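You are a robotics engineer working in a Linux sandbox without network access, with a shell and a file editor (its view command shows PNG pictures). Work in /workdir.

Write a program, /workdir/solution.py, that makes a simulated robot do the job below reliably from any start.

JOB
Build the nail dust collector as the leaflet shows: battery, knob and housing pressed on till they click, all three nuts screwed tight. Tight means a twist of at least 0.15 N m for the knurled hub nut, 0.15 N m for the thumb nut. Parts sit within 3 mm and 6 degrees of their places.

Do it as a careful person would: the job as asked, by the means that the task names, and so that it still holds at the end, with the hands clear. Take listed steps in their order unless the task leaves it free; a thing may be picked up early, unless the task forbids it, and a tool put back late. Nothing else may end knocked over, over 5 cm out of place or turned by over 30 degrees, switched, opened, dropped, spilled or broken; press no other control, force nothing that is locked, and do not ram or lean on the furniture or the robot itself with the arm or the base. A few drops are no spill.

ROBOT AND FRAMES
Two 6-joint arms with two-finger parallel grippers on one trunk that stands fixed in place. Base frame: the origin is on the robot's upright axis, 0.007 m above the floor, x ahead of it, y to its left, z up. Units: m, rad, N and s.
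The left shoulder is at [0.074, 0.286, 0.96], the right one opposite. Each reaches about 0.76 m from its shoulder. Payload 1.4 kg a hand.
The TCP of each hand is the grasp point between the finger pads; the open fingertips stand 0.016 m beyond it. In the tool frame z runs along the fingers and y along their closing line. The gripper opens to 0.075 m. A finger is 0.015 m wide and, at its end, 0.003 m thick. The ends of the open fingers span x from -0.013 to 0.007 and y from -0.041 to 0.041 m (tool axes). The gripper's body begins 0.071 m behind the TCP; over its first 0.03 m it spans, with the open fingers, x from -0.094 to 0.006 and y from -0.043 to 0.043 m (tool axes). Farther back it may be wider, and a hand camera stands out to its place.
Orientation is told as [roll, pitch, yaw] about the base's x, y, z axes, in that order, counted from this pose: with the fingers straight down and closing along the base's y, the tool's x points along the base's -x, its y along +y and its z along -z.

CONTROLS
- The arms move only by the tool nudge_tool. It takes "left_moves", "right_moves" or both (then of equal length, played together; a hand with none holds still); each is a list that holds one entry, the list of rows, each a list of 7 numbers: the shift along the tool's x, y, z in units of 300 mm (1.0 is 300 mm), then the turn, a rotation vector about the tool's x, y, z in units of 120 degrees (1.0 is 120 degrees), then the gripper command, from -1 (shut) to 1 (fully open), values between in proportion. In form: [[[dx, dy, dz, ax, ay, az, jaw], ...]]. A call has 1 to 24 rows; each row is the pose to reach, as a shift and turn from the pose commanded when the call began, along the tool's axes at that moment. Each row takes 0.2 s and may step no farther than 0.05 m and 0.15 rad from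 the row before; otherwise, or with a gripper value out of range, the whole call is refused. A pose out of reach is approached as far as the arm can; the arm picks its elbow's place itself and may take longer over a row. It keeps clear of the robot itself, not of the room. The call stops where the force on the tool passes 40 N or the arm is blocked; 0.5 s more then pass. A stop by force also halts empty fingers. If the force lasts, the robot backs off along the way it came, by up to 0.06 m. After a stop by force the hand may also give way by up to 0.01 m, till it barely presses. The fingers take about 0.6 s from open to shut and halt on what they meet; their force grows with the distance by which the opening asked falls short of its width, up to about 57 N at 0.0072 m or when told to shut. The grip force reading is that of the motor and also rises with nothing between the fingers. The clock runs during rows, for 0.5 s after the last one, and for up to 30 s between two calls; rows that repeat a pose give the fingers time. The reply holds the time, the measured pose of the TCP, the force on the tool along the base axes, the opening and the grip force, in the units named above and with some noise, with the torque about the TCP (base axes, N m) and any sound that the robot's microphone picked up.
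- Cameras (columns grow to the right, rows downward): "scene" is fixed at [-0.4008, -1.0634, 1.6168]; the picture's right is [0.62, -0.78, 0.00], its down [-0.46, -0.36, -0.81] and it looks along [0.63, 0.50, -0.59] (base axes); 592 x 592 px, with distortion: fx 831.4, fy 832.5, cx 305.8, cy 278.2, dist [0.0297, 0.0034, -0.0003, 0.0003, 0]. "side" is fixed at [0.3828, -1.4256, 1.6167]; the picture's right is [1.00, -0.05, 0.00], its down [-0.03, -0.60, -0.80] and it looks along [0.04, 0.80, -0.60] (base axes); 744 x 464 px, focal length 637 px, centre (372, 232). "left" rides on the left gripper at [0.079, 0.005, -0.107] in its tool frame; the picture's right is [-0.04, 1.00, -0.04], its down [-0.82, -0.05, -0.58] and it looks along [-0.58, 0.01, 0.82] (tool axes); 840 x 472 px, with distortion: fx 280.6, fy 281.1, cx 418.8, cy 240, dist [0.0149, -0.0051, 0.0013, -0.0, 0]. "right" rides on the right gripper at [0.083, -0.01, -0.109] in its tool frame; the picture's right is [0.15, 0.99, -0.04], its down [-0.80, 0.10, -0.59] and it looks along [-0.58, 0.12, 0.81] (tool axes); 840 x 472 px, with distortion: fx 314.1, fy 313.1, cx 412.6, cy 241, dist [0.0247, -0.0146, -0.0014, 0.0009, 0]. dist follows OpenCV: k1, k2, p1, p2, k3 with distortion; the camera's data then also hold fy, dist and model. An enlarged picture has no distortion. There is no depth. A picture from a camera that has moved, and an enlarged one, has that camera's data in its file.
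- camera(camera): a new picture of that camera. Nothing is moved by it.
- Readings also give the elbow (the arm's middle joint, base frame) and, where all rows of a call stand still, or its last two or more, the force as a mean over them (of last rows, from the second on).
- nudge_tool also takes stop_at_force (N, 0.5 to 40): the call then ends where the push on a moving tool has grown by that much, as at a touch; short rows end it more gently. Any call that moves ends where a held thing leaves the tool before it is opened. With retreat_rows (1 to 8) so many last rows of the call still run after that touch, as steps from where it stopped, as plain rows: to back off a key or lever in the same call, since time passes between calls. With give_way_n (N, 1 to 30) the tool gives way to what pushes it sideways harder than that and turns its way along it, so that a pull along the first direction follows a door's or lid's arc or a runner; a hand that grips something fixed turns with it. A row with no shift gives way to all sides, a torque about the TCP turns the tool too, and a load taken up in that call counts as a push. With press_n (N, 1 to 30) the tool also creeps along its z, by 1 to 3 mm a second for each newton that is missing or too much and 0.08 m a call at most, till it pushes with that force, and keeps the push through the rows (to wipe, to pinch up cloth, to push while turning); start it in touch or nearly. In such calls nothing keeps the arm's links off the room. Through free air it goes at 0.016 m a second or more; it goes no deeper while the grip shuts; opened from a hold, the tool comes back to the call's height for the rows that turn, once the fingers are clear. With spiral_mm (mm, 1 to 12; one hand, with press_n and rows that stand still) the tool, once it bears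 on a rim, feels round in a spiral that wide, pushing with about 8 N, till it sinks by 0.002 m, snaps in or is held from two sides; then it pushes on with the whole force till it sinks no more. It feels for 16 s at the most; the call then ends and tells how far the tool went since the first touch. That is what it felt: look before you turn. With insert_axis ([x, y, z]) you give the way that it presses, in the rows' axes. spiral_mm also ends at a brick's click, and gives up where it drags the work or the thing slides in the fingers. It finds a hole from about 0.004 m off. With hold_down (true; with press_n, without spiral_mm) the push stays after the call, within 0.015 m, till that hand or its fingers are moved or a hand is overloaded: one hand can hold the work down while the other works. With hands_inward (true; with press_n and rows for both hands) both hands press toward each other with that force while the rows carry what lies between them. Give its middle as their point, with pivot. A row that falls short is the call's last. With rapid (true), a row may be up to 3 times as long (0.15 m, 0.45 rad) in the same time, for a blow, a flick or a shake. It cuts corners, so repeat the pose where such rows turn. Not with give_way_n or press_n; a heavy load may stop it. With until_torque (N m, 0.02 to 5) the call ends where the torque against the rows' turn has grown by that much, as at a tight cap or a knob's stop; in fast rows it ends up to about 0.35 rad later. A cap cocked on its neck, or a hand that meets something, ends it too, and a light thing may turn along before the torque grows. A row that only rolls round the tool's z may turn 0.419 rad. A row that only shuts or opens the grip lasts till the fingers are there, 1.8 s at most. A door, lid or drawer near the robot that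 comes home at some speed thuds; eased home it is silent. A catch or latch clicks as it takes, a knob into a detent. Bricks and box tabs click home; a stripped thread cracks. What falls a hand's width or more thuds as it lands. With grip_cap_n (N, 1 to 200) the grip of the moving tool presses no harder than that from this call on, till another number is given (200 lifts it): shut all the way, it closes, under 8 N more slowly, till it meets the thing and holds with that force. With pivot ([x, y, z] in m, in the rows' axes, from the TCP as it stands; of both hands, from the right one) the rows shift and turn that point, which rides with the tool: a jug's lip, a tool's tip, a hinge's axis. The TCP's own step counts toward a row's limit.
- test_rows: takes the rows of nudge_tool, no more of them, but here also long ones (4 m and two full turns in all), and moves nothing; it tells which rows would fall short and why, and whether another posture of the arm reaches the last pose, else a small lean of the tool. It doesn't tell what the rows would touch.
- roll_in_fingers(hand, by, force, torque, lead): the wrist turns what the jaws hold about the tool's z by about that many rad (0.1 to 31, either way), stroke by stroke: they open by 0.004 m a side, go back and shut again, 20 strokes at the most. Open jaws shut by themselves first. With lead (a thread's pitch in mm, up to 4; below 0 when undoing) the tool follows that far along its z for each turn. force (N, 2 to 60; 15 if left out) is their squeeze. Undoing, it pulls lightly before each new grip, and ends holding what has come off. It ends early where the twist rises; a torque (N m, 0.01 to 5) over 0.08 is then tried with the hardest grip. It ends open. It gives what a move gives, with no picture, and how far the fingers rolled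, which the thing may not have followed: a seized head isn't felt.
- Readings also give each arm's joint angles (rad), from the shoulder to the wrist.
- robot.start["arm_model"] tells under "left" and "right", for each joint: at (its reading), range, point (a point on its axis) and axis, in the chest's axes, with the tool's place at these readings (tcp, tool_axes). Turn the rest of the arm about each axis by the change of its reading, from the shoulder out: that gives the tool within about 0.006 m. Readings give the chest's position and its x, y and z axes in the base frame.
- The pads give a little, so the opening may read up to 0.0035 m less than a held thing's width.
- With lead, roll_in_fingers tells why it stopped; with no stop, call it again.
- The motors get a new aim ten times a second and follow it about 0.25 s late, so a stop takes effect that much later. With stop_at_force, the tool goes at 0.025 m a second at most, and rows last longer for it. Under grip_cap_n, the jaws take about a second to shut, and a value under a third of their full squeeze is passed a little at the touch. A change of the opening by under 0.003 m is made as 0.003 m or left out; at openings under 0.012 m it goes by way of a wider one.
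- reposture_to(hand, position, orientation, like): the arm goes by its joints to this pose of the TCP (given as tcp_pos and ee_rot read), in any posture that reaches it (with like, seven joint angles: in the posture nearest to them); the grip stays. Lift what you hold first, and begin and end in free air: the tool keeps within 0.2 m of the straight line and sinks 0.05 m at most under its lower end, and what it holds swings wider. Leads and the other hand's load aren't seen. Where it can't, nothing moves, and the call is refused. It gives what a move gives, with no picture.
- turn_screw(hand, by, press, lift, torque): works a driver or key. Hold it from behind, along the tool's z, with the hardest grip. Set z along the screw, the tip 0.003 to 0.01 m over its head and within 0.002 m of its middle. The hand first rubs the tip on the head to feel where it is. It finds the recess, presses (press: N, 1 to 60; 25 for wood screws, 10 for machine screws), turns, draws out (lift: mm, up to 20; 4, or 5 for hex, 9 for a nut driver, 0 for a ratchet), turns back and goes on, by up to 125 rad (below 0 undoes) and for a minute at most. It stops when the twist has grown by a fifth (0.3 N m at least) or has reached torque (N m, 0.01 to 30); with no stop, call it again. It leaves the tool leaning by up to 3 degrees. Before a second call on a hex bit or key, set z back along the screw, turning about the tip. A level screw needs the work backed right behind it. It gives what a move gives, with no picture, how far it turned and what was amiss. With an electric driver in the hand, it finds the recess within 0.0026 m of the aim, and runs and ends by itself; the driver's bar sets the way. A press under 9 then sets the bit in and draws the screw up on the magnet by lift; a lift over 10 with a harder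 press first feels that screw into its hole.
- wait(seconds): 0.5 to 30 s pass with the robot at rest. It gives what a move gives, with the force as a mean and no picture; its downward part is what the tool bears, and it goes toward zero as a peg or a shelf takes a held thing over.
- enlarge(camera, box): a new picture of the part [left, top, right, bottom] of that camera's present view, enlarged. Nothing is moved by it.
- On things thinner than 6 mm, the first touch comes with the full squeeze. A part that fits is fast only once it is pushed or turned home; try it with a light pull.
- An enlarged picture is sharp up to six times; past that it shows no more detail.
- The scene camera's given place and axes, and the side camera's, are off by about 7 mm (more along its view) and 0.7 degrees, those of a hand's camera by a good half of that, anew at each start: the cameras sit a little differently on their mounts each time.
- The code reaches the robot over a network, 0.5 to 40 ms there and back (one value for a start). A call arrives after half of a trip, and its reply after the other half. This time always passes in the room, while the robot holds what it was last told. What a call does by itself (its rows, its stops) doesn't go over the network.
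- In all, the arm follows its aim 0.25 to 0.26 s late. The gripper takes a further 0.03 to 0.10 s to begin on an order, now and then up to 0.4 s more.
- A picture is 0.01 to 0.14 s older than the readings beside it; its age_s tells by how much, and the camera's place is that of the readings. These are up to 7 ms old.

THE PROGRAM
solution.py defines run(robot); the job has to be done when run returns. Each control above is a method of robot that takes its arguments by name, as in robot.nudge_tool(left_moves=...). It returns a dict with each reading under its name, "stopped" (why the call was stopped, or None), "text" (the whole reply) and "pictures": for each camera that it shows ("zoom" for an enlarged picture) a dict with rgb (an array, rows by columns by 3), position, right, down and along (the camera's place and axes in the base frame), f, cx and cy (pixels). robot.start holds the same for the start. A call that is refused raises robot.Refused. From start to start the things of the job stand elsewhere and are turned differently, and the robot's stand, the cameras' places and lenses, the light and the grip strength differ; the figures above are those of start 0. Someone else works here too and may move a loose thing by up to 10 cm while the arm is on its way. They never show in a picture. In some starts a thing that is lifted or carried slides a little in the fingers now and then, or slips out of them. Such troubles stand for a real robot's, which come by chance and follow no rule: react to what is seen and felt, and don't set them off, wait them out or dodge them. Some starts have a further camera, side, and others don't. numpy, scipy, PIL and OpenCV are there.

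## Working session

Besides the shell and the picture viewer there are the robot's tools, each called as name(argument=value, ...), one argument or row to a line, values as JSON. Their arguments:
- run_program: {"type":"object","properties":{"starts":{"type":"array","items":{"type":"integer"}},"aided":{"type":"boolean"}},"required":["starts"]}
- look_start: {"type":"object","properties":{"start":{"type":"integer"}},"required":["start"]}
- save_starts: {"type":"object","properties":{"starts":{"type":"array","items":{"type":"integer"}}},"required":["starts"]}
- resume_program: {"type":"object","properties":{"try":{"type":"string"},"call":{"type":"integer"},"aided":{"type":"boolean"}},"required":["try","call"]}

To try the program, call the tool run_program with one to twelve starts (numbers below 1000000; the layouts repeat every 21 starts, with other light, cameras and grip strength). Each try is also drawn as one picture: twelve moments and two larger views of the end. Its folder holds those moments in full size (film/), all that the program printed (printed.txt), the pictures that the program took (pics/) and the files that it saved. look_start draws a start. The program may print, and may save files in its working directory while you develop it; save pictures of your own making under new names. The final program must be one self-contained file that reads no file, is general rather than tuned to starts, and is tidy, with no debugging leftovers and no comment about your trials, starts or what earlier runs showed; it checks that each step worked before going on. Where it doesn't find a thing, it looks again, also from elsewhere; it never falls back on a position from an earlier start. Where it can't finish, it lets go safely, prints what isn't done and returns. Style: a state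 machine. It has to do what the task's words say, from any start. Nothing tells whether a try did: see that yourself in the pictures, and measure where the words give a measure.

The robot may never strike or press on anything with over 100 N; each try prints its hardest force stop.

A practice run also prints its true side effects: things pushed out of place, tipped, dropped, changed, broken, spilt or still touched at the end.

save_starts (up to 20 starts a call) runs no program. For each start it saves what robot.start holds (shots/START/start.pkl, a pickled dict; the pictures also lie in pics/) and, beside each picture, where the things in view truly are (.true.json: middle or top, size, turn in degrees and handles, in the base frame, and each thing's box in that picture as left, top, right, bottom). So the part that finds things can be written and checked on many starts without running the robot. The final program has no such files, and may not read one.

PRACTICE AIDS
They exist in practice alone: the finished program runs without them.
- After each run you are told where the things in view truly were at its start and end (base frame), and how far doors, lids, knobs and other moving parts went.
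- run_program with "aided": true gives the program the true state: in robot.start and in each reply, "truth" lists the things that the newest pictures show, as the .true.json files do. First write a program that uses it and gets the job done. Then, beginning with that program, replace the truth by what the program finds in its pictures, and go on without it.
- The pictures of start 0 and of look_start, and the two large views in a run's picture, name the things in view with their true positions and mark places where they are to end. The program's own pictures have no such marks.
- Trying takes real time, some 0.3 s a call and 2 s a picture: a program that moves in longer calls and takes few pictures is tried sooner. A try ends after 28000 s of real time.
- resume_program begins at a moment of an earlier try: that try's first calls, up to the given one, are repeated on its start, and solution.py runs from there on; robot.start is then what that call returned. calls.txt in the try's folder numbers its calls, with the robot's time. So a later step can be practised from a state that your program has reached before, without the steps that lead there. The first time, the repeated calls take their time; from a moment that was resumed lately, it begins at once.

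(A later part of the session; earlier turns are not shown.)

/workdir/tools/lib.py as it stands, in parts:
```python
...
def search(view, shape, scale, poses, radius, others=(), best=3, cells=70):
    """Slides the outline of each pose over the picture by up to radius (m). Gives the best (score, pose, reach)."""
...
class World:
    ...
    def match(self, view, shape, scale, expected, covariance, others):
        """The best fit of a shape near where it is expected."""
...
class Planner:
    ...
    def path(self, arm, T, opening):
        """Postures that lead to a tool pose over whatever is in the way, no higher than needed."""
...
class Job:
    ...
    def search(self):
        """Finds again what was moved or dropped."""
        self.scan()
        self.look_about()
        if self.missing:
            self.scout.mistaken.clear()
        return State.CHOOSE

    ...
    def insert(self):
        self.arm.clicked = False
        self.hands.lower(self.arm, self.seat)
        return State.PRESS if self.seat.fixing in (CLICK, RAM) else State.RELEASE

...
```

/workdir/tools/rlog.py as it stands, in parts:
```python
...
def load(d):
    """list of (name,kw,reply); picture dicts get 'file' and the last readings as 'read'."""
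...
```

run_program(
  starts=[128,130,132,139],
  aided=true,
)

```text
start 128: the program ran to its end; ended at 1593 s after 1526 calls; force stops 0; side effects: none; picture: runs/016_start128/film.png
truly, at the start (base frame, m): collector chassis middle [0.498, -0.21, 0.764], turned -99.0 degrees; fan damper middle [0.379, -0.095, 0.749], turned 70.0 degrees; fan damper middle [0.344, -0.218, 0.749], turned 175.0 degrees; fan damper middle [0.356, 0.141, 0.749], turned 153.0 degrees; fan damper middle [0.346, -0.034, 0.756], turned 99.0 degrees; fan motor middle [0.42, 0.026, 0.774], turned -180.0 degrees; impeller middle [0.584, -0.043, 0.76], turned 90.0 degrees; pleated filter middle [0.484, -0.396, 0.764], turned 74.0 degrees; top grille middle [0.469, -0.62, 0.76], turned -144.0 degrees; battery pack middle [0.238, -0.509, 0.764], turned 169.0 degrees; speed knob middle [0.312, -0.255, 0.751], turned 59.0 degrees; knurled hub nut middle [0.291, -0.417, 0.757], turned -159.0 degrees; fan housing middle [0.588, 0.146, 0.794], turned -100.0 degrees; thumb nut middle [0.385, -0.235, 0.749], turned 51.0 degrees; thumb nut middle [0.312, -0.655, 0.749], turned -85.0 degrees; fan board middle [0.52, 0.069, 0.747], turned -101.0 degrees
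truly, at the end (base frame, m): collector chassis middle [0.498, -0.21, 0.764], turned -99.0 degrees; fan damper middle [0.459, -0.215, 0.76], turned 83.0 degrees; fan damper middle [0.471, -0.14, 0.76], turned -178.0 degrees; fan damper middle [0.534, -0.227, 0.76], turned 74.0 degrees; fan damper middle [0.546, -0.152, 0.76], turned 110.0 degrees; fan motor middle [0.502, -0.184, 0.787], turned 172.0 degrees; impeller middle [0.502, -0.183, 0.791], turned 81.0 degrees; pleated filter middle [0.502, -0.184, 0.827], turned 82.0 degrees; top grille middle [0.502, -0.183, 0.834], turned -98.0 degrees; battery pack middle [0.513, -0.277, 0.781], turned -99.0 degrees; speed knob middle [0.455, -0.268, 0.783], turned 78.0 degrees; knurled hub nut middle [0.502, -0.184, 0.805], turned -123.0 degrees; fan housing middle [0.502, -0.184, 0.798], turned -98.0 degrees; thumb nut middle [0.385, -0.235, 0.749], turned 51.0 degrees; thumb nut middle [0.312, -0.655, 0.749], turned -85.0 degrees; filter board middle [0.418, -0.472, 0.747], turned -101.0 degrees
RELEASE: the damper does not sit in its place
INSERT: the damper is not where it was expected
INSERT: the damper is not where it was expected
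INSERT: the damper is not where it was expected
INSERT: the damper is not where it was expected
INSERT: the damper is not where it was expected
INSERT: the damper is not where it was expected
RELEASE: the damper does not sit in its place
INSERT: the damper is not where it was expected
INSERT: the right arm was stopped: stopped in row 4 (right hand): the held thing left the tool; the commanded pose is now the measured one
INSERT: the damper is not where it was expected
INSERT: the damper is not where it was expected
INSERT: the damper is not where it was expected
INSERT: the impeller did not go into its seat
RELEASE: the chassis is not where it was expected
CHOOSE: the chassis was not found
CHOOSE: the chassis was not found
CHOOSE: the chassis was not found
CHOOSE: the chassis was not found
CHOOSE: the chassis was not found
quit

start 130: the program ran to its end; ended at 540 s after 690 calls; force stops 0; side effects: none; picture: runs/016_start130/film.png
truly, at the start (base frame, m): collector chassis middle [0.467, -0.175, 0.754], turned -81.0 degrees; fan damper middle [0.348, -0.048, 0.748], turned -39.0 degrees; fan damper middle [0.272, 0.083, 0.748], turned -9.0 degrees; fan damper middle [0.321, 0.247, 0.739], turned 123.0 degrees; fan damper middle [0.28, -0.001, 0.748], turned 99.0 degrees; fan motor middle [0.305, -0.166, 0.756], turned -120.0 degrees; impeller middle [0.502, 0.009, 0.751], turned 10.0 degrees; pleated filter middle [0.524, -0.373, 0.754], turned 6.0 degrees; top grille middle [0.567, -0.52, 0.751], turned -70.0 degrees; battery pack middle [0.439, -0.394, 0.758], turned -72.0 degrees; speed knob middle [0.294, -0.464, 0.741], turned -3.0 degrees; knurled hub nut middle [0.363, -0.294, 0.74], turned 122.0 degrees; fan housing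 middle [0.508, 0.148, 0.784], turned 25.0 degrees; thumb nut middle [0.397, -0.666, 0.74], turned 132.0 degrees; thumb nut middle [0.528, -0.653, 0.74], turned 153.0 degrees; fan board middle [0.408, 0.078, 0.738], turned -82.0 degrees
truly, at the end (base frame, m): collector chassis middle [0.467, -0.175, 0.754], turned -80.0 degrees; fan damper middle [0.348, -0.048, 0.748], turned -39.0 degrees; fan damper middle [0.272, 0.083, 0.748], turned -9.0 degrees; fan damper middle [0.321, 0.247, 0.739], turned 123.0 degrees; fan damper middle [0.28, -0.001, 0.748], turned 99.0 degrees; fan motor middle [0.305, -0.166, 0.756], turned -120.0 degrees; impeller middle [0.502, 0.009, 0.751], turned 10.0 degrees; pleated filter middle [0.524, -0.373, 0.754], turned 6.0 degrees; top grille middle [0.567, -0.52, 0.751], turned -70.0 degrees; battery pack middle [0.387, -0.425, 0.763], turned -126.0 degrees; speed knob middle [0.445, -0.243, 0.773], turned 39.0 degrees; knurled hub nut middle [0.363, -0.294, 0.74], turned 122.0 degrees; fan housing middle [0.508, 0.148, 0.784], turned 25.0 degrees; thumb nut middle [0.397, -0.666, 0.74], turned 132.0 degrees; thumb nut middle [0.528, -0.653, 0.74], turned 153.0 degrees; fan board middle [0.408, 0.078, 0.738], turned -82.0 degrees
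INSERT: the battery could not be lined up
INSERT: the battery could not be lined up
INSERT: the battery could not be lined up
INSERT: the battery is not where it was expected
INSERT: the battery could not be lined up
INSERT: the battery could not be lined up
INSERT: the battery could not be lined up
INSERT: the battery could not be lined up
INSERT: the battery could not be lined up
Not done: battery pressed on till it clicks; damper put in place; damper put in place; damper put in place; damper put in place; motor put in place; impeller put in place; hub nut screwed tight; housing put in place; grille used crosswise to press the housing home; filter put in place; grille put in place; thumb nut screwed tight; thumb nut screwed tight.

start 132: the program ran to its end; ended at 520 s after 575 calls; force stops 1, the hardest at 43 N; side effects: none; picture: runs/016_start132/film.png
truly, at the start (base frame, m): collector chassis middle [0.532, -0.125, 0.77], turned -98.0 degrees; fan damper middle [0.38, 0.163, 0.755], turned 85.0 degrees; fan damper middle [0.384, -0.053, 0.755], turned -6.0 degrees; fan damper middle [0.374, 0.051, 0.755], turned -103.0 degrees; fan damper middle [0.521, 0.157, 0.762], turned 175.0 degrees; fan motor middle [0.525, 0.05, 0.779], turned -22.0 degrees; impeller middle [0.639, 0.056, 0.766], turned -129.0 degrees; pleated filter middle [0.59, -0.342, 0.769], turned 145.0 degrees; top grille middle [0.534, -0.486, 0.766], turned 111.0 degrees; battery pack middle [0.373, -0.342, 0.773], turned 171.0 degrees; speed knob middle [0.401, -0.121, 0.757], turned -21.0 degrees; knurled hub nut middle [0.405, -0.585, 0.755], turned 179.0 degrees; fan housing middle [0.684, 0.187, 0.799], turned -161.0 degrees; thumb nut middle [0.455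, -0.37, 0.763], turned -72.0 degrees; thumb nut middle [0.428, -0.204, 0.756], turned -178.0 degrees; filter board middle [0.512, -0.393, 0.753], turned -94.0 degrees
truly, at the end (base frame, m): collector chassis middle [0.526, -0.127, 0.77], turned -95.0 degrees; fan damper middle [0.489, -0.069, 0.778], turned 90.0 degrees; fan damper middle [0.494, -0.061, 0.766], turned 18.0 degrees; fan damper middle [0.482, -0.072, 0.767], turned 132.0 degrees; fan damper middle [0.521, 0.157, 0.762], turned 175.0 degrees; fan motor middle [0.525, 0.05, 0.779], turned -22.0 degrees; impeller middle [0.639, 0.056, 0.766], turned -129.0 degrees; pleated filter middle [0.59, -0.343, 0.769], turned 145.0 degrees; top grille middle [0.534, -0.486, 0.766], turned 111.0 degrees; battery pack middle [0.544, -0.192, 0.787], turned 85.0 degrees; speed knob middle [0.487, -0.188, 0.789], turned -17.0 degrees; knurled hub nut middle [0.405, -0.585, 0.755], turned 179.0 degrees; fan housing middle [0.684, 0.187, 0.799], turned -161.0 degrees; thumb nut middle [0.455, -0.37, 0.763], turned -72.0 degrees; thumb nut middle [0.428, -0.204, 0.756], turned -178.0 degrees; filter board middle [0.512, -0.393, 0.753], turned -94.0 degrees
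APPROACH: the knob is not where it was seen
APPROACH: the knob is not where it was seen
INSERT: the damper is not where it was expected
INSERT: the right arm was stopped: stopped in row 3 (right hand): the held thing left the tool; the commanded pose is now the measured one
INSERT: the damper is not where it was expected
RELEASE: the damper does not sit in its place
RELEASE: the damper does not sit in its place
INSERT: the right arm was stopped: stopped in row 2 (right hand): the force on the tool passed its limit at 43 N (the readings are from after the stop); the commanded pose is now the measured one
SET_DOWN: the damper is not where it was expected
INSERT: the damper is not where it was expected
INSERT: the damper did not go into its seat
Not done: damper put in place; damper put in place; damper put in place; damper put in place; motor put in place; impeller put in place; hub nut screwed tight; housing put in place; grille used crosswise to press the housing home; filter put in place; grille put in place; thumb nut screwed tight; thumb nut screwed tight.

start 139: the program ran to its end; ended at 363 s after 396 calls; force stops 9, the hardest at 60 N; side effects: dust damper0 is still touched; dust damper1 is still touched; picture: runs/016_start139/film.png
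truly, at the start (base frame, m): collector chassis middle [0.508, -0.253, 0.755], turned -107.0 degrees; fan damper middle [0.368, 0.06, 0.738], turned 116.0 degrees; fan damper middle [0.342, -0.009, 0.738], turned -50.0 degrees; fan damper middle [0.35, -0.184, 0.738], turned 46.0 degrees; fan damper middle [0.35, -0.224, 0.738], turned 171.0 degrees; fan motor middle [0.491, -0.029, 0.765], turned -114.0 degrees; impeller middle [0.605, -0.054, 0.75], turned 140.0 degrees; pleated filter middle [0.465, -0.452, 0.754], turned 92.0 degrees; top grille middle [0.517, -0.614, 0.75], turned 58.0 degrees; battery pack middle [0.37, -0.449, 0.758], turned -41.0 degrees; speed knob middle [0.293, -0.494, 0.749], turned -56.0 degrees; knurled hub nut middle [0.259, -0.508, 0.739], turned -141.0 degrees; fan housing middle [0.6, 0.081, 0.787], turned 77.0 degrees; thumb nut middle [0.381, -0.251, 0.739], turned 160.0 degrees; thumb nut middle [0.313, -0.578, 0.748], turned 22.0 degrees; filter board middle [0.425, -0.535, 0.737], turned -89.0 degrees
truly, at the end (base frame, m): collector chassis middle [0.509, -0.252, 0.755], turned -107.0 degrees; fan damper middle [0.362, 0.028, 0.741], turned 99.0 degrees; fan damper middle [0.337, 0.014, 0.739], turned 119.0 degrees; fan damper middle [0.568, -0.198, 0.75], turned 36.0 degrees; fan damper middle [0.49, -0.173, 0.75], turned -23.0 degrees; fan motor middle [0.491, -0.029, 0.765], turned -114.0 degrees; impeller middle [0.605, -0.054, 0.75], turned 140.0 degrees; pleated filter middle [0.465, -0.452, 0.754], turned 92.0 degrees; top grille middle [0.517, -0.614, 0.75], turned 58.0 degrees; battery pack middle [0.514, -0.327, 0.773], turned -107.0 degrees; speed knob middle [0.453, -0.308, 0.776], turned -28.0 degrees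; knurled hub nut middle [0.259, -0.508, 0.739], turned -141.0 degrees; fan housing middle [0.6, 0.081, 0.787], turned 77.0 degrees; thumb nut middle [0.381, -0.251, 0.739], turned 160.0 degrees; thumb nut middle [0.313, -0.578, 0.748], turned 22.0 degrees; fan board middle [0.549, 0.042, 0.737], turned -99.0 degrees
INSERT: the right arm was stopped: stopped in row 17 (right hand): the force on the tool passed its limit at 46 N (the readings are from after the stop); the commanded pose is now the measured one
INSERT: the right arm was stopped: stopped in row 18 (right hand): the force on the tool passed its limit at 52 N (the readings are from after the stop); the commanded pose is now the measured one
CARRY: the right arm was stopped: stopped in row 11 (right hand): the force on the tool passed its limit at 49 N (the readings are from after the stop); the commanded pose is now the measured one
CARRY: the right arm was stopped: stopped in row 6 (right hand): the force on the tool passed its limit at 47 N (the readings are from after the stop); the commanded pose is now the measured one
CARRY: the right arm was stopped: stopped in row 6 (right hand): the force on the tool passed its limit at 47 N (the readings are from after the stop); the commanded pose is now the measured one
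CARRY: the right arm was stopped: stopped in row 5 (right hand): the force on the tool passed its limit at 46 N (the readings are from after the stop); the commanded pose is now the measured one
SET_DOWN: the damper is not where it was expected
RELEASE: the damper does not sit in its place
INSERT: the right arm was stopped: stopped in row 9 (right hand): the force on the tool passed its limit at 40 N (the readings are from after the stop); the commanded pose is now the measured one
CARRY: the right arm was stopped: stopped in row 13 (right hand): the force on the tool passed its limit at 48 N (the readings are from after the stop); the commanded pose is now the measured one
FINISH: the right arm was stopped: stopped in row 6 (right hand): the force on the tool passed its limit at 60 N (the readings are from after the stop); the commanded pose is now the measured one
Not done: damper put in place; damper put in place; motor put in place; impeller put in place; hub nut screwed tight; housing put in place; grille used crosswise to press the housing home; filter put in place; grille put in place; thumb nut screwed tight; thumb nut screwed tight.
```

```bash
cd /workdir && ./sm 016 12
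```

```text
016_start128 L2 [1526 p802 1586s] END 12 15  0.952 cpu 437 real 2937 knoR batR~ batR damR damR ! damR ! damR ! damR ! damR ! damR ! damR ! damR ! damR damR~ damR~ damR ! damR damR ! damR ! damR ! damR ! damR motR impR ! impR nutR houL~ houR griR griR~ filR griR ! ! ! ! ! !
   [220 p108 181s] release the damper does not sit in its place
   [239 p116 199s] insert the damper is not where it was expected
   [261 p128 216s] insert the damper is not where it was expected
   [283 p140 234s] insert the damper is not where it was expected
   [305 p152 251s] insert the damper is not where it was expected
   [329 p165 269s] insert the damper is not where it was expected
   [353 p178 287s] insert the damper is not where it was expected
   [396 p199 319s] release the damper does not sit in its place
   [491 p232 418s] insert the damper is not where it was expected
   [568 p268 483s] insert the right arm was stopped: stopped in row 4 (right hand): the held thing left the tool; the commanded pose is now the m
   [603 p286 510s] insert the damper is not where it was expected
   [636 p303 534s] insert the damper is not where it was expected
016_start130 L4 [690 p308 540s] END 1 15  0.921 cpu 64 real 1005 knoR batR~ batR ! batR~ batR ! batR~ batR ! batR~ batR ! batR~ batR ! batR~ batR ! batR~ batR ! batR~ batR ! batR~ batR ! batR~
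   [171 p96 136s] insert the battery could not be lined up
   [236 p123 186s] insert the battery could not be lined up
   [326 p161 253s] insert the battery could not be lined up
   [384 p186 297s] insert the battery is not where it was expected
   [430 p203 335s] insert the battery could not be lined up
   [497 p231 386s] insert the battery could not be lined up
   [562 p260 435s] insert the battery could not be lined up
   [632 p290 488s] insert the battery could not be lined up
   [677 p307 525s] insert the battery could not be lined up
016_start132 L6 [575 p267 520s] END 2 15  0.936 cpu 59 real 862 ! ! knoR batR~ batR damR ! damR ! damR ! damL ! damR ! damR ! damR~ ! damR~ damR~ damR ! damR ! damR~
   [45 p37 34s] approach the knob is not where it was seen
   [61 p45 55s] approach the knob is not where it was seen
   [229 p118 195s] insert the damper is not where it was expected
   [252 p129 215s] insert the right arm was stopped: stopped in row 3 (right hand): the held thing left the tool; the commanded pose is now the m
   [277 p143 234s] insert the damper is not where it was expected
   [327 p167 280s] release the damper does not sit in its place
   [363 p181 316s] release the damper does not sit in its place
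   [399 p197 349s] insert the right arm was stopped: stopped in row 2 (right hand): the force on the tool passed its limit at 43 N (the readings 
   [404 p199 354s] set_down the damper is not where it was expected
   [495 p234 448s] insert the damper is not where it was expected
   [562 p266 504s] insert the damper did not go into its seat
016_start139 L13 [396 p181 363s] END 4 15  1.022 cpu 46 real 637 knoR batR~ batR damR ! damR damR damR ! damR~ ! damR~ ! damR~ ! damR~ ! damR~ ! damR ! damR ! damR~ ! damR~ ! !
   [196 p98 169s] insert the right arm was stopped: stopped in row 17 (right hand): the force on the tool passed its limit at 46 N (the readings 
   [299 p144 266s] insert the right arm was stopped: stopped in row 18 (right hand): the force on the tool passed its limit at 52 N (the readings
   [302 p144 271s] carry the right arm was stopped: stopped in row 11 (right hand): the force on the tool passed its limit at 49 N (the readings 
   [305 p144 276s] carry the right arm was stopped: stopped in row 6 (right hand): the force on the tool passed its limit at 47 N (the readings a
   [308 p144 281s] carry the right arm was stopped: stopped in row 6 (right hand): the force on the tool passed its limit at 47 N (the readings a
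   [311 p144 286s] carry the right arm was stopped: stopped in row 5 (right hand): the force on the tool passed its limit at 46 N (the readings a
   [316 p146 290s] set_down the damper is not where it was expected
   [361 p168 324s] release the damper does not sit in its place
   [391 p181 355s] insert the right arm was stopped: stopped in row 9 (right hand): the force on the tool passed its limit at 40 N (the readings 
   [394 p181 361s] carry the right arm was stopped: stopped in row 13 (right hand): the force on the tool passed its limit at 48 N (the readings 
   [396 p181 363s] carry the right arm was stopped: stopped in row 6 (right hand): the force on the tool passed its limit at 60 N (the readings a
   [396 p181 363s] finish the right arm was stopped: stopped in row 6 (right hand): the force on the tool passed its limit at 60 N (the readings 
```

```bash
cd /workdir && cat > lg <<'E'
#!/usr/bin/env python3
"""lg RUN_START first last [regex]: log lines of these calls"""
import sys,re
r,s=sys.argv[1].split('_'); a,b=int(sys.argv[2]),int(sys.argv[3]); pat=sys.argv[4] if len(sys.argv)>4 else ''
for l in open(f'/workdir/runs/{r}_start{s}/my.txt'):
    m=re.match(r'\[(\d+) (p\d+) \d+s\]',l)
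    if m and a<=int(m[1])<=b and re.search(pat,l):
        l=l[m.end():]; l=re.sub(r' M \[.*?\]','',l) if 'M' not in pat else l
        print(m[1],m[2],re.sub(r'\s+',' ',l.replace(',','')).replace('[ ','[').replace(' ]',']')[:150])
E
chmod +x lg; ./lg 016_139 178 198; echo; ./lg 016_128 198 240
```

```text
178 p88  mv r 3 F [-0.5 0.3 -0.7] w 12.0 5.8 z 0.7928 
179 p89  sight r damper ok 0.68 sh 0.61 su 0 [-0. -0. 0. 1.1 -0.1 -0.1] err [-0.2 4. -7.5] tilt 1/2 
179 p89  sight r chassis ok 0.66 sh 0.23 su 1 [0.3 -0.1 -0.1 0. 0.4 1.1] err [-3.7 4.8 -3.1] tilt 1/0 
179 p89  fit [0.3 1.2 24.3 -2. -1.1 0.] lag [0.3 -0.5 1.3] F [-0.5 0.3 -0.7] 
180 p89  mv r 3 F [0.5 -0.6 -0.5] w 12.0 6.4 z 0.7935 
181 p90  sight r damper ok 0.68 sh 0.61 su 0 [-0. -0. 0. 1. -0.1 -0.] err [0.8 4. -7.8] tilt 1/2 
181 p90  sight r chassis ok 0.70 sh 0.23 su 0 [-0.2 -0.1 -0.1 -0.6 -0.2 0.2] err [-3.7 4.8 -3.1] tilt 1/0 
181 p90  fit [0. -0.8 24.9 -4.5 0.4 0.] lag [0.5 0.6 1.] F [0.5 -0.6 -0.5] 
182 p90  mv r 3 F [1.8 0.3 -1.5] w 12.0 5.5 z 0.7932 
183 p91  sight r damper ok 0.68 sh 0.61 su 0 [-0. -0. 0. 0.8 -0.2 -0.1] err [0.4 4.3 -8.] tilt 1/2 
183 p91  sight r chassis ok 0.67 sh 0.23 su 1 [-0.1 -0. -0.1 0.4 -0.4 0.6] err [-3.7 4.8 -3.1] tilt 1/0 
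183 p91  fit [-0.4 0.5 24.7 5.2 3.9 -0.1] lag [0.9 0.1 1.2] F [1.8 0.3 -1.5] 
184 p91  mv r 4 F [0.3 -0.2 0.2] w 12.0 5.7 z 0.7929 
185 p92  sight r damper ok 0.67 sh 0.61 su 0 [-0. 0. 0. 0.8 -0.2 -0.] err [-0.4 5.4 -8.6] tilt 0/2 
185 p92  sight r chassis ok 0.68 sh 0.22 su 1 [0.8 0.7 0.1 -1. 1.8 -1.] err [-3.9 4.9 -3.1] tilt 1/0 
185 p92  fit [1.6 -0.1 24.3 -1. -4.1 0.] lag [0.1 -0.3 -1.4] F [0.3 -0.2 0.2] 
186 p92  mv r 4 F [-0.4 -0.9 0.1] w 12.0 5.9 z 0.7901 
187 p93  sight r damper ok 0.68 sh 0.61 su 0 [-0. 0. 0. -0.2 -0.3 0.] err [-0.3 5.6 -8.5] tilt 0/2 
187 p93  sight r chassis ok 0.67 sh 0.23 su 1 [0.1 1.1 0.1 -1.2 0.1 -1.6] err [-3.9 5.2 -3.2] tilt 1/0 
187 p93  fit [0.5 -0.4 21.4 -1.5 -3.6 0.] lag [0.5 -0.8 -1.3] F [-0.4 -0.9 0.1] 
188 p93  mv r 4 F [-1.0 0.0 1.2] w 12.0 5.2 z 0.7873 
189 p94  sight r damper ok 0.67 sh 0.61 su 0 [-0. 0. 0. 0.1 -0.3 -0.1] err [0.6 3.6 -8.] tilt 1/2 
189 p94  sight r chassis ok 0.68 sh 0.22 su 1 [-0.4 -1.2 -0.2 2.3 -0.9 1.8] err [-3.8 5. -3.1] tilt 1/0 
189 p94  fit [0.6 0.5 18.7 6.1 1.1 -0.1] lag [-0.4 0.2 -1.7] F [-1. 0. 1.2] 
190 p94  mv r 5 F [-3.0 0.4 4.6] w 11.8 4.7 z 0.7812 
191 p95  sight r damper NO 0.39 sh 0.61 su 12 [0. 0. 0. 0. 0. 0.] err [0.3 5.4 -11.] tilt 1/23 
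191 p95  sight r chassis ok 0.68 sh 0.21 su 1 [0.6 1.1 0.3 -0.7 1.3 -1.8] err [-3.8 5.3 -3.2] tilt 1/0 
192 p96  sight r damper ok 0.79 sh 0.61 su 13 [-3.1 0.5 -1. -46.7 -368.7 -10.] err [1.7 4.8 -9.7] tilt 21/23 
192 p96  sight r chassis ok 0.64 sh 0.45 su 0 [-0.1 0. 0.6 -1.7 -0.9 1.6] err [-3.9 5.3 -3.2] tilt 1/0 
192 p96  fit [1.9 0.6 15. 37.5 -364.8 10.] lag [1.1 -1. -3.6] F [-3. 0.4 4.6] 
193 p96  mv r 5 F [-3.3 -0.9 1.3] w 12.7 11.3 z 0.7754 
194 p97  sight r damper NO 0.50 sh 0.60 su 17 [0. 0. 0. 0. 0. 0.] err [0.7 4.9 -14.3] tilt 8/35 
194 p97  sight r chassis ok 0.55 sh 0.16 su 9 [0.2 -0.3 -1.2 5. 4.1 -3.] err [-2.4 5.4 -3.6] tilt 1/0 
195 p98  sight r damper ok 0.92 sh 0.80 su 14 [0.2 0.7 -6.9 -63.2 -368.1 -4.2] err [0.7 5.5 -9.7] tilt 29/35 
195 p98  sight r chassis ok 0.63 sh 0.45 su 2 [-0.7 0. 1. -7.4 -2.3 5.6] err [-2.6 5.4 -3.6] tilt 1/0 
195 p98  fit [1.6 1.4 14. 56. -516.6 23.7] lag [1.1 -0.4 -4.6] F [-3.3 -0.9 1.3] 
196 p98  mv r 18 F [-3.5 -1.4 2.1] w 12.5 58.7 z 0.7728 
196 p98  CALL nudge_tool | stopped in row 17 (right hand): the force on the tool passed its limit at 46 N (the readings are from after the stop); the commande
196 p98  SETBACK insert the right arm was stopped: stopped in row 17 (right hand): the force on the tool passed its limit at 46 N (the readings are from after
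196 p98  STATE recover damper 
197 p98  mv r 0 F [-3.6 -1.7 3.0] w 12.5 58.6 z 0.7733 
198 p98  mv r 5 F [6.5 1.4 -1.0] w 12.5 58.8 z 0.8047 
198 p98  STATE choose damper scale 1.021 cpu 28 real 328 
198 p98  STATE carry damper damper right cost 7.0 seat r 0.45 tilt 9 w 12 

198 p100  sight r damper ok 0.67 sh 0.61 su 0 [-0.1 0. 0.1 -1.5 0.4 0.5] err [-9.2 -0.6 -1.] tilt 1/1 
198 p100  sight r chassis ok 0.75 sh 0.16 su 0 [0.1 0.4 -0.1 -0.2 -0.3 -0.1] err [-12.3 -1.8 2.4] tilt 0/0 
198 p100  fit [0.5 0.4 20. 2. 8. -0.] lag [0.5 0.4 0.3] F [0.6 -0.5 0.9] 
199 p100  mv r 4 F [-2.7 -0.8 0.1] w 11.0 6.4 z 0.7955 
200 p101  sight r damper ok 0.66 sh 0.61 su 0 [-0. 0. 0.1 -0.9 0.1 0.3] err [-8.4 -1.4 -1.8] tilt 1/1 
200 p101  sight r chassis ok 0.76 sh 0.16 su 0 [0.3 -0.3 -0. 0.6 0.3 1.2] err [-12.5 -1.9 2.4] tilt 0/0 
200 p101  fit [0.4 0.2 17.4 3.7 9.5 -0.] lag [0.3 1.3 -0.] F [-2.7 -0.8 0.1] 
201 p101  mv r 5 F [-0.1 -0.2 6.0] w 10.9 5.9 z 0.7916 
202 p102  sight r damper NO 0.36 sh 0.60 su 3 [0. 0. 0. 0. 0. 0.] err [-7.8 -0.1 -4.4] tilt 0/20 
202 p102  sight r chassis ok 0.75 sh 0.15 su 1 [0.2 0.4 0.2 -1.5 1.4 -3.] err [-12.3 -1.8 2.4] tilt 0/0 
203 p103  sight r damper ok 0.81 sh 0.59 su 9 [-2.5 -0.1 -0. 21.2 -305.3 13.2] err [-6.5 -0.2 -3.6] tilt 17/20 
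203 p103  sight r chassis ok 0.79 sh 0.26 su 0 [-0.1 -0. 0.6 -1.3 -1.5 0.9] err [-12.4 -1.8 2.4] tilt 0/0 
203 p103  fit [2.5 1.4 15.1 93.7 -292.6 -1.8] lag [0.4 0.5 -4.4] F [-0.1 -0.2 6.] 
204 p103  mv r 5 F [-2.6 -1.0 8.5] w 11.8 10.8 z 0.7874 
205 p104  sight r damper ok 0.54 sh 0.56 su 16 [-1.5 0.1 -0. 4.4 -17. -121.8] err [-3.7 2.7 -5.9] tilt 9/28 
205 p104  sight r chassis ok 0.77 sh 0.17 su 8 [-3.7 1.4 0.5 -2.1 -8.1 -2.2] err [-11.1 -1. 2.6] tilt 0/0 
205 p104  fit [3.4 1.5 10.5 48.6 -149.8 -2.] lag [-2.1 -1.1 -6.8] F [-2.6 -1. 8.5] 
206 p104  mv r 2 F [-0.7 -0.6 -0.4] w 11.9 11.3 z 0.7897 
207 p104  mv r 18 F [3.7 2.8 22.4] w 11.6 46.9 z 0.7703 
208 p104  mv r 2 F [3.4 3.2 23.2] w 11.6 47.3 z 0.7702 
209 p105  sight r damper NO 0.39 sh 0.45 su 20 [0. 0. 0. 0. 0. 0.] err [-3. 4.6 -10.7] tilt 2/62 
209 p105  sight r chassis ok 0.72 sh 0.20 su 18 [-6.5 1.5 -0.5 -4.3 -13.7 -8.1] err [-8.3 -0.5 3.] tilt 0/0 
210 p106  sight r damper ok 0.65 sh 0.65 su 7 [2. 0.3 -6.9 -51.5 -226.9 -7.5] err [-7.8 0.1 -5.3] tilt 15/62 
210 p106  sight r chassis ok 0.74 sh 0.31 su 7 [0.1 0. -0.1 2.1 4.4 4.3] err [-7. -0.3 3.2] tilt 0/0 
210 p106  fit [-14.3 -4.3 0.4 141.2 -223.8 3.2] lag [-28.2 -9.2 -14.] F [3.4 3.2 23.2] 
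210 p106  STATE release damper 
211 p106  mv r 2 F [7.1 3.3 21.1] w 11.6 46.6 z 0.7704 
212 p106  mv r 2 F [4.6 3.5 20.7] w 11.6 47.0 z 0.7711 
213 p106  mv r 2 F [8.2 4.1 19.4] w 11.6 46.3 z 0.7709 
214 p106  mv r 2 F [8.5 3.4 18.7] w 11.6 47.2 z 0.7709 
215 p106  mv r 1 F [10.2 4.0 17.3] w 11.6 47.0 z 0.7711 
216 p106  mv r 3 F [6.0 3.5 15.4] w 21.5 0.0 z 0.7717 
217 p106  mv r 2 F [8.2 5.2 24.7] w 21.5 0.2 z 0.7662 
218 p106  mv r 1 F [8.0 5.0 24.7] w 21.5 0.0 z 0.7663 
219 p107  sight r damper NO 0.47 sh 1.00 su 12 [0. 0. 0. 0. 0. 0.] err [-22.4 -2.6 5.5] tilt 11/90 
219 p107  sight r chassis ok 0.77 sh 0.20 su 9 [-0. 1.5 3.1 -2.6 4.3 -1.6] err [-6.7 0. 3.5] tilt 0/0 
220 p108  sight r damper ok 0.65 sh 0.91 su 14 [-16.6 -3. 4.5 -84.6 261.1 2.] err [-6.5 0.1 0.6] tilt 10/90 
220 p108  sight r chassis ok 0.72 sh 0.40 su 2 [1.9 0.3 -0.1 0.5 9. -0.6] err [-6.3 0.1 3.4] tilt 0/0 
220 p108  fit [-18.7 -4.7 -1.3 114. 122.7 -5.2] lag [-32.9 -11.4 -10.3] F [8. 5. 24.7] 
220 p108  SETBACK release the damper does not sit in its place 
220 p108  STATE recover damper 
221 p108  mv r 0 F [8.0 5.0 26.2] w 21.5 0.1 z 0.7663 
222 p108  mv r 3 F [5.5 5.3 26.0] w 30.1 0.1 z 0.7658 
223 p108  mv r 9 F [-4.0 -1.1 -0.9] w 30.4 0.1 z 0.8194 
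223 p108  STATE choose damper scale 0.951 cpu 26 real 360 
223 p108  STATE approach damper damper right cost 0.3 seat r 0.38 tilt 14 w 13 
224 p108  mv r 8 F [1.2 1.0 0.1] w 30.4 0.0 z 0.846 
225 p109  exam right damper ok 0.93 sh 1.00 [337. -34.9 756.4] err [-10.9 2.5 3.] tilt 1/0 
226 p109  mv r 5 F [0.6 -0.1 1.1] w 30.4 0.1 z 0.8058 
227 p110  sight r damper ok 0.92 sh 0.95 su 1 [0.2 0.9 1. -7.6 1.4 -20.] err [-11. 3.3 2.] tilt 1/0 
227 p110  STATE grasp damper 
228 p110  mv r 6 F [-0.2 -1.4 0.2] w 30.4 0.0 z 0.7752 
229 p111  sight r damper ok 0.89 sh 0.94 su 3 [-0.7 0.1 0.7 -16.2 6.6 -64.5] err [-10.4 3.7 1.5] tilt 1/0 
230 p111  mv r 3 F [-1.1 -0.3 4.1] w 30.4 0.1 z 0.7707 
231 p112  sight r damper ok 0.88 sh 0.95 su 1 [0.5 -0. 0.1 -0.2 6.5 -0.5] err [-10.4 3.7 1.4] tilt 1/0 
232 p112  mv r 3 F [-1.8 -1.2 0.7] w 30.4 0.0 z 0.7713 
233 p112  mv r 3 F [-0.5 -0.9 1.0] w 12.4 0.0 z 0.7718 
234 p112  mv r 3 F [-0.7 -1.2 -1.4] w 12.4 0.1 z 0.8001 
235 p113  sight r damper NO 0.17 sh 0.68 su 1 [0. 0. 0. 0. 0. 0.] err [-8.3 3.1 29.7] tilt 1/0 
236 p114  sight r damper ok 0.94 sh 0.98 su 29 [9.4 -0.2 24.4 45. -8.2 161.2] err [-10.9 1.8 3.7] tilt 1/0 
236 p114  STATE carry damper damper right cost 0.2 seat r 0.38 tilt 15 w 12 
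237 p114  mv r 9 F [3.3 1.4 1.5] w 12.4 0.0 z 0.8257 
237 p114  STATE insert damper 
238 p115  sight r damper NO 0.03 sh 1.00 su 0 [0. 0. 0. 0. 0. 0.] err [20.6 -2.7 26.5] tilt 1/90 
238 p115  sight r chassis ok 0.83 sh 0.17 su 5 [1.8 0.7 -1.1 -3. 3.9 -0.] err [-6.6 -0.3 2.8] tilt 0/0 
239 p116  sight r damper NO 0.13 sh 1.00 su 16 [0. 0. 0. 0. 0. 0.] err [21.9 -3. 25.6] tilt 2/90 
239 p116  sight r chassis ok 0.81 sh 0.26 su 1 [0.3 -0. -0.5 -1.8 0.3 -1.4] err [-6.7 -0.4 2.8] tilt 0/0 
239 p116  SETBACK insert the damper is not where it was expected 
239 p116  STATE recover damper 
240 p116  mv r 0 F [1.3 0.4 0.1] w 12.4 0.1 z 0.8255 
```

```bash
cd /workdir && cat tools/rlog.py; grep -n -i "cap\|squeeze\|DAMPER" exp/p3.py | head -20; python - <<'E'
import sys; sys.path.insert(0,'tools')
import rlog
for d,rng in (('016_start139',range(165,200)),('016_start128',[*range(183,209),*range(230,236)])):
    L=rlog.load(d); out=[]
    for i in rng:
        n,kw,r=L[i]
        if n=='nudge_tool':
            rows=kw['right_moves'][0]; out.append(f"{i}:{len(rows)}r {(rows[-1][6]+1)*37.5:.1f}>{r['right_gripper_width']*1e3:.1f} {r['right_grip_force']}")
    print(' | '.join(out))
E
```

```text
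import pickle,glob,cv2,numpy as np,os
def load(d):
    """list of (name,kw,reply); picture dicts get 'file' and the last readings as 'read'."""
    if not os.path.isdir(d): d='/workdir/runs/'+d
    L=[];f=open(d+'/log.pkl','rb')
    while 1:
        try:L.append(pickle.load(f))
        except Exception:break
    files=[x for x in sorted(glob.glob(d+'/pics/*.png'),key=lambda x:int(os.path.basename(x).split('_')[0]))]
    first=[x for x in files if os.path.basename(x).startswith('000_')]; files=[x for x in files if x not in first]
    n=sum(len(r['pictures']) for _,_,r in L[1:])
    files=files[max(0,len(files)-n):]
    k=0;last=L[0][2]
    for i,(n,kw,r) in enumerate(L):
        if 'time' in r: last=r
        for c,p in r['pictures'].items():
            if i==0: p['file']=d+f'/pics/000_{c}.png'; p['cam']=c
            else: p['file']=files[k] if k<len(files) else None;k+=1; p['cam']=kw.get('camera',c)
            p['read']=last; p['i']=i
    return L
def pic(L,i): return list(L[i][2]['pictures'].values())[0]
def byname(d):
    D={}
    for l in open('/workdir/runs/'+d+('/my.txt' if os.path.exists('/workdir/runs/'+d+'/my.txt') else '/printed.txt')):
        w=l.split('[')[0].split()
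        if w and w[0].isdigit(): D.setdefault(' '.join(w[1:]) if '[' in l else w[1],[]).append(int(w[0]))
    return D
36:    if thing.kind is DAMPER:
40:                say('squeeze', sq, round(hold.width * 1e3, 2), a, arm.width, gf(arm)); arm.jaws(.02)
123:    say('cap heading', heading(thing.T[:3, 2]) / DEG, 'radial', heading(d) / DEG, truth_of(thing))
165:3r 13.1>12.0 5.3 | 166:3r 13.1>12.0 6.2 | 168:7r 13.1>12.0 5.5 | 170:4r 13.1>12.0 5.1 | 172:3r 13.1>12.0 6.2 | 174:3r 13.1>12.0 5.7 | 176:3r 13.1>12.0 5.8 | 178:3r 13.1>12.0 5.8 | 180:3r 13.1>12.0 6.4 | 182:3r 13.1>12.0 5.5 | 184:4r 13.1>12.0 5.7 | 186:4r 13.1>12.0 5.9 | 188:4r 13.1>12.0 5.2 | 190:5r 13.1>11.8 4.7 | 193:5r 13.1>12.7 11.3 | 196:18r 13.1>12.5 58.7 | 198:5r 13.1>12.5 58.8 | 199:18r 13.1>12.5 58.6
183:6r 29.3>29.5 0.2 | 185:3r 29.3>29.5 0.1 | 187:5r 29.3>29.5 0.1 | 189:3r 29.3>29.5 0.0 | 190:3r 12.1>11.0 5.8 | 191:3r 12.1>11.0 6.5 | 193:8r 12.1>11.0 5.9 | 195:4r 12.1>11.0 6.5 | 197:4r 12.1>11.0 6.5 | 199:4r 12.1>11.0 6.4 | 201:5r 12.1>10.9 5.9 | 204:5r 12.1>11.8 10.8 | 206:2r 12.1>11.9 11.3 | 207:18r 12.1>11.6 46.9 | 208:2r 12.1>11.6 47.3 | 230:3r 29.3>30.4 0.1 | 232:3r 29.3>30.4 0.0 | 233:3r 12.1>12.4 0.0 | 234:3r 12.1>12.4 0.1
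```

```bash
cd /workdir && sed -n 30,50p exp/p3.py; grep -l "grip_cap" exp/*.py src_v1/*.py; grep -h "squeeze" runs/012*/my.txt | head -20; ls exp runs; ./lg 016_139 150 166
```

```text
    arm.follow(pl.path(arm, goal(top + .03), op), op)
    for dz in (top + .005, .003, 0):
        if not w.look(arm.camera, [thing], margin=.02): raise Setback('lost')
        if thing.shape.extent < .03: level(thing)
        arm.go(goal(dz)); say('approach', gap(arm.T, goal(dz)) * 1e3, arm.force)
    w.look(arm.camera, [thing], margin=.02); say('at', gap(arm.T, goal(0)) * 1e3)
    if thing.kind is DAMPER:
        if not SQ:
            for sq in (0, .5, 1, 1.5, 2, 3):
                arm.jaws(hold.width - sq * MM); a = arm.width; arm.jaws(hold.width - sq * MM); w.snap(arm.camera, focus(w, arm, thing), .005)
                say('squeeze', sq, round(hold.width * 1e3, 2), a, arm.width, gf(arm)); arm.jaws(.02)
        SQ.append([1.2, .8, 1.6, 1.0][len(SQ) % 4]); arm.play([arm.aim] * 3, hold.width - SQ[-1] * MM)
    else: arm.jaws(0)
    say('width', arm.width, hold.width, gf(arm), SQ[-1:])
    thing.local = thing.local @ V; thing.attach(arm); arm.load = thing
    thing.loosen(spread((.5, 4, .3), (4, 1, 4)), PINCH); thing.pin(inv(hold.G), spread((1e3, .3, 1e3), (1, 1e3, 1)) if thing.kind.turns != ROUND else spread((1e3, .3, 1e3), 1e3)); w.look(arm.camera, [thing], margin=.02)
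    arm.rise(.03); thing.loosen(spread(.3, 1), PINCH); w.look(arm.camera, [thing], margin=.02); say('in hand', gap(thing.local, inv(hold.G)) * 1e3, arm.width)
def servo(w, arm, thing, seat, above, refs, n, tol, off=(0, 0, 0)):
    for k in range(n):
        thing.loosen(spread(.05, .05), PINCH)
        w.look(arm.camera, refs + [thing], focus(w, arm, thing), .04)
exp/p1.py
exp:
dev.py
e1.py
e2.py
p1.py
p2.py
p3.py
s1.py
seed.py
simple.py

runs:
012_start33
012_start40
012_start54
012_start75
012_start82
012_start96
013_start105
013_start106
013_start107
013_start108
013_start109
013_start110
013_start111
013_start112
013_start113
013_start118
013_start122
014_start114
014_start115
014_start116
014_start117
014_start119
014_start120
014_start121
014_start123
014_start124
014_start125
015_start128
015_start130
015_start132
015_start139
016_start128
016_start130
016_start132
016_start139
150 p78  sight r battery ok 0.85 sh 0.40 su 0 [-0. 0. 0. -0.6 -0.5 -0.7] err [-1.5 5. -4.] tilt 0/0 
150 p78  sight r chassis ok 0.75 sh 0.35 su 1 [0.2 0.2 0.2 -0.5 0.9 -0.2] err [-2.8 4.8 -2.2] tilt 0/0 
150 p78  fit [0.4 0. -1.2 1.3 0.4 1.3] lag [1.2 1. -9.3] F [-3.1 -0.6 14.1] 
151 p78  mv r 2 F [-1.3 -0.1 8.4] w 34.5 59.1 z 0.7891 
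152 p78  mv r 1 F [-2.9 -0.1 4.9] w 34.5 59.2 z 0.7895 
153 p78  mv r 1 F [-3.1 0.7 3.1] w 34.5 59.3 z 0.7895 
153 p78  STATE release battery 
154 p78  mv r 3 F [-1.4 -0.5 1.1] w 44.5 0.0 z 0.7883 
155 p78  mv r 5 F [0.6 -0.2 -0.2] w 44.5 0.0 z 0.8214 
156 p78  mv r 1 F [1.3 -0.1 -0.8] w 44.5 0.0 z 0.8212 
157 p79  sight r battery ok 0.88 sh 0.54 su 0 [-1.2 -0.7 -1.2 1.9 -14.6 4.2] err [-1. 5. -1.4] tilt 1/0 
157 p79  sight r chassis ok 0.75 sh 0.36 su 5 [-0.1 0.8 -1.2 -3.4 -0.8 0.] err [-2.9 4.7 -2.5] tilt 0/0 
157 p79  fit [1. -0.6 -1. -7.5 -14.8 -3.5] lag [1.8 -0. 1.1] F [1.3 -0.1 -0.8] 
157 p79  STATE choose damper scale 1.019 cpu 25 real 253 
157 p79  STATE approach damper damper right cost 0.1 seat r 0.30 tilt 7 w 14 
158 p79  mv r 10 F [1.2 -0.2 0.3] w 30.5 0.0 z 0.8228 
159 p80  exam right damper ok 0.94 sh 1.00 [345.6 -221.1 737.1] err [-4.6 5.3 -1.8] tilt 0/0 
160 p80  mv r 4 F [0.1 -0.4 0.6] w 30.5 0.1 z 0.7793 
161 p81  sight r damper ok 0.92 sh 1.00 su 1 [-0.7 1. 1. -1. 0.7 -3.6] err [-3.6 6. -2.6] tilt 0/0 
161 p81  STATE grasp damper 
162 p81  mv r 5 F [-0.9 -0.5 0.2] w 30.5 0.0 z 0.7553 
163 p82  sight r damper ok 0.90 sh 1.00 su 2 [-0.7 -0.6 0.3 2.7 5.4 18.] err [-3.1 5.6 -2.8] tilt 0/0 
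164 p82  mv r 3 F [0.3 -0.9 1.0] w 30.5 0.0 z 0.7509 
165 p82  mv r 3 F [-1.2 0.0 0.7] w 12.0 5.3 z 0.7507 
166 p82  mv r 3 F [0.6 -1.3 -1.4] w 12.0 6.2 z 0.7806 
```

```bash
cd /workdir && export OMP_NUM_THREADS=1; python tools/show.py 016_start139 3 620 83r 94r 94 95r 97r 99r
```

```text
(no output)
```

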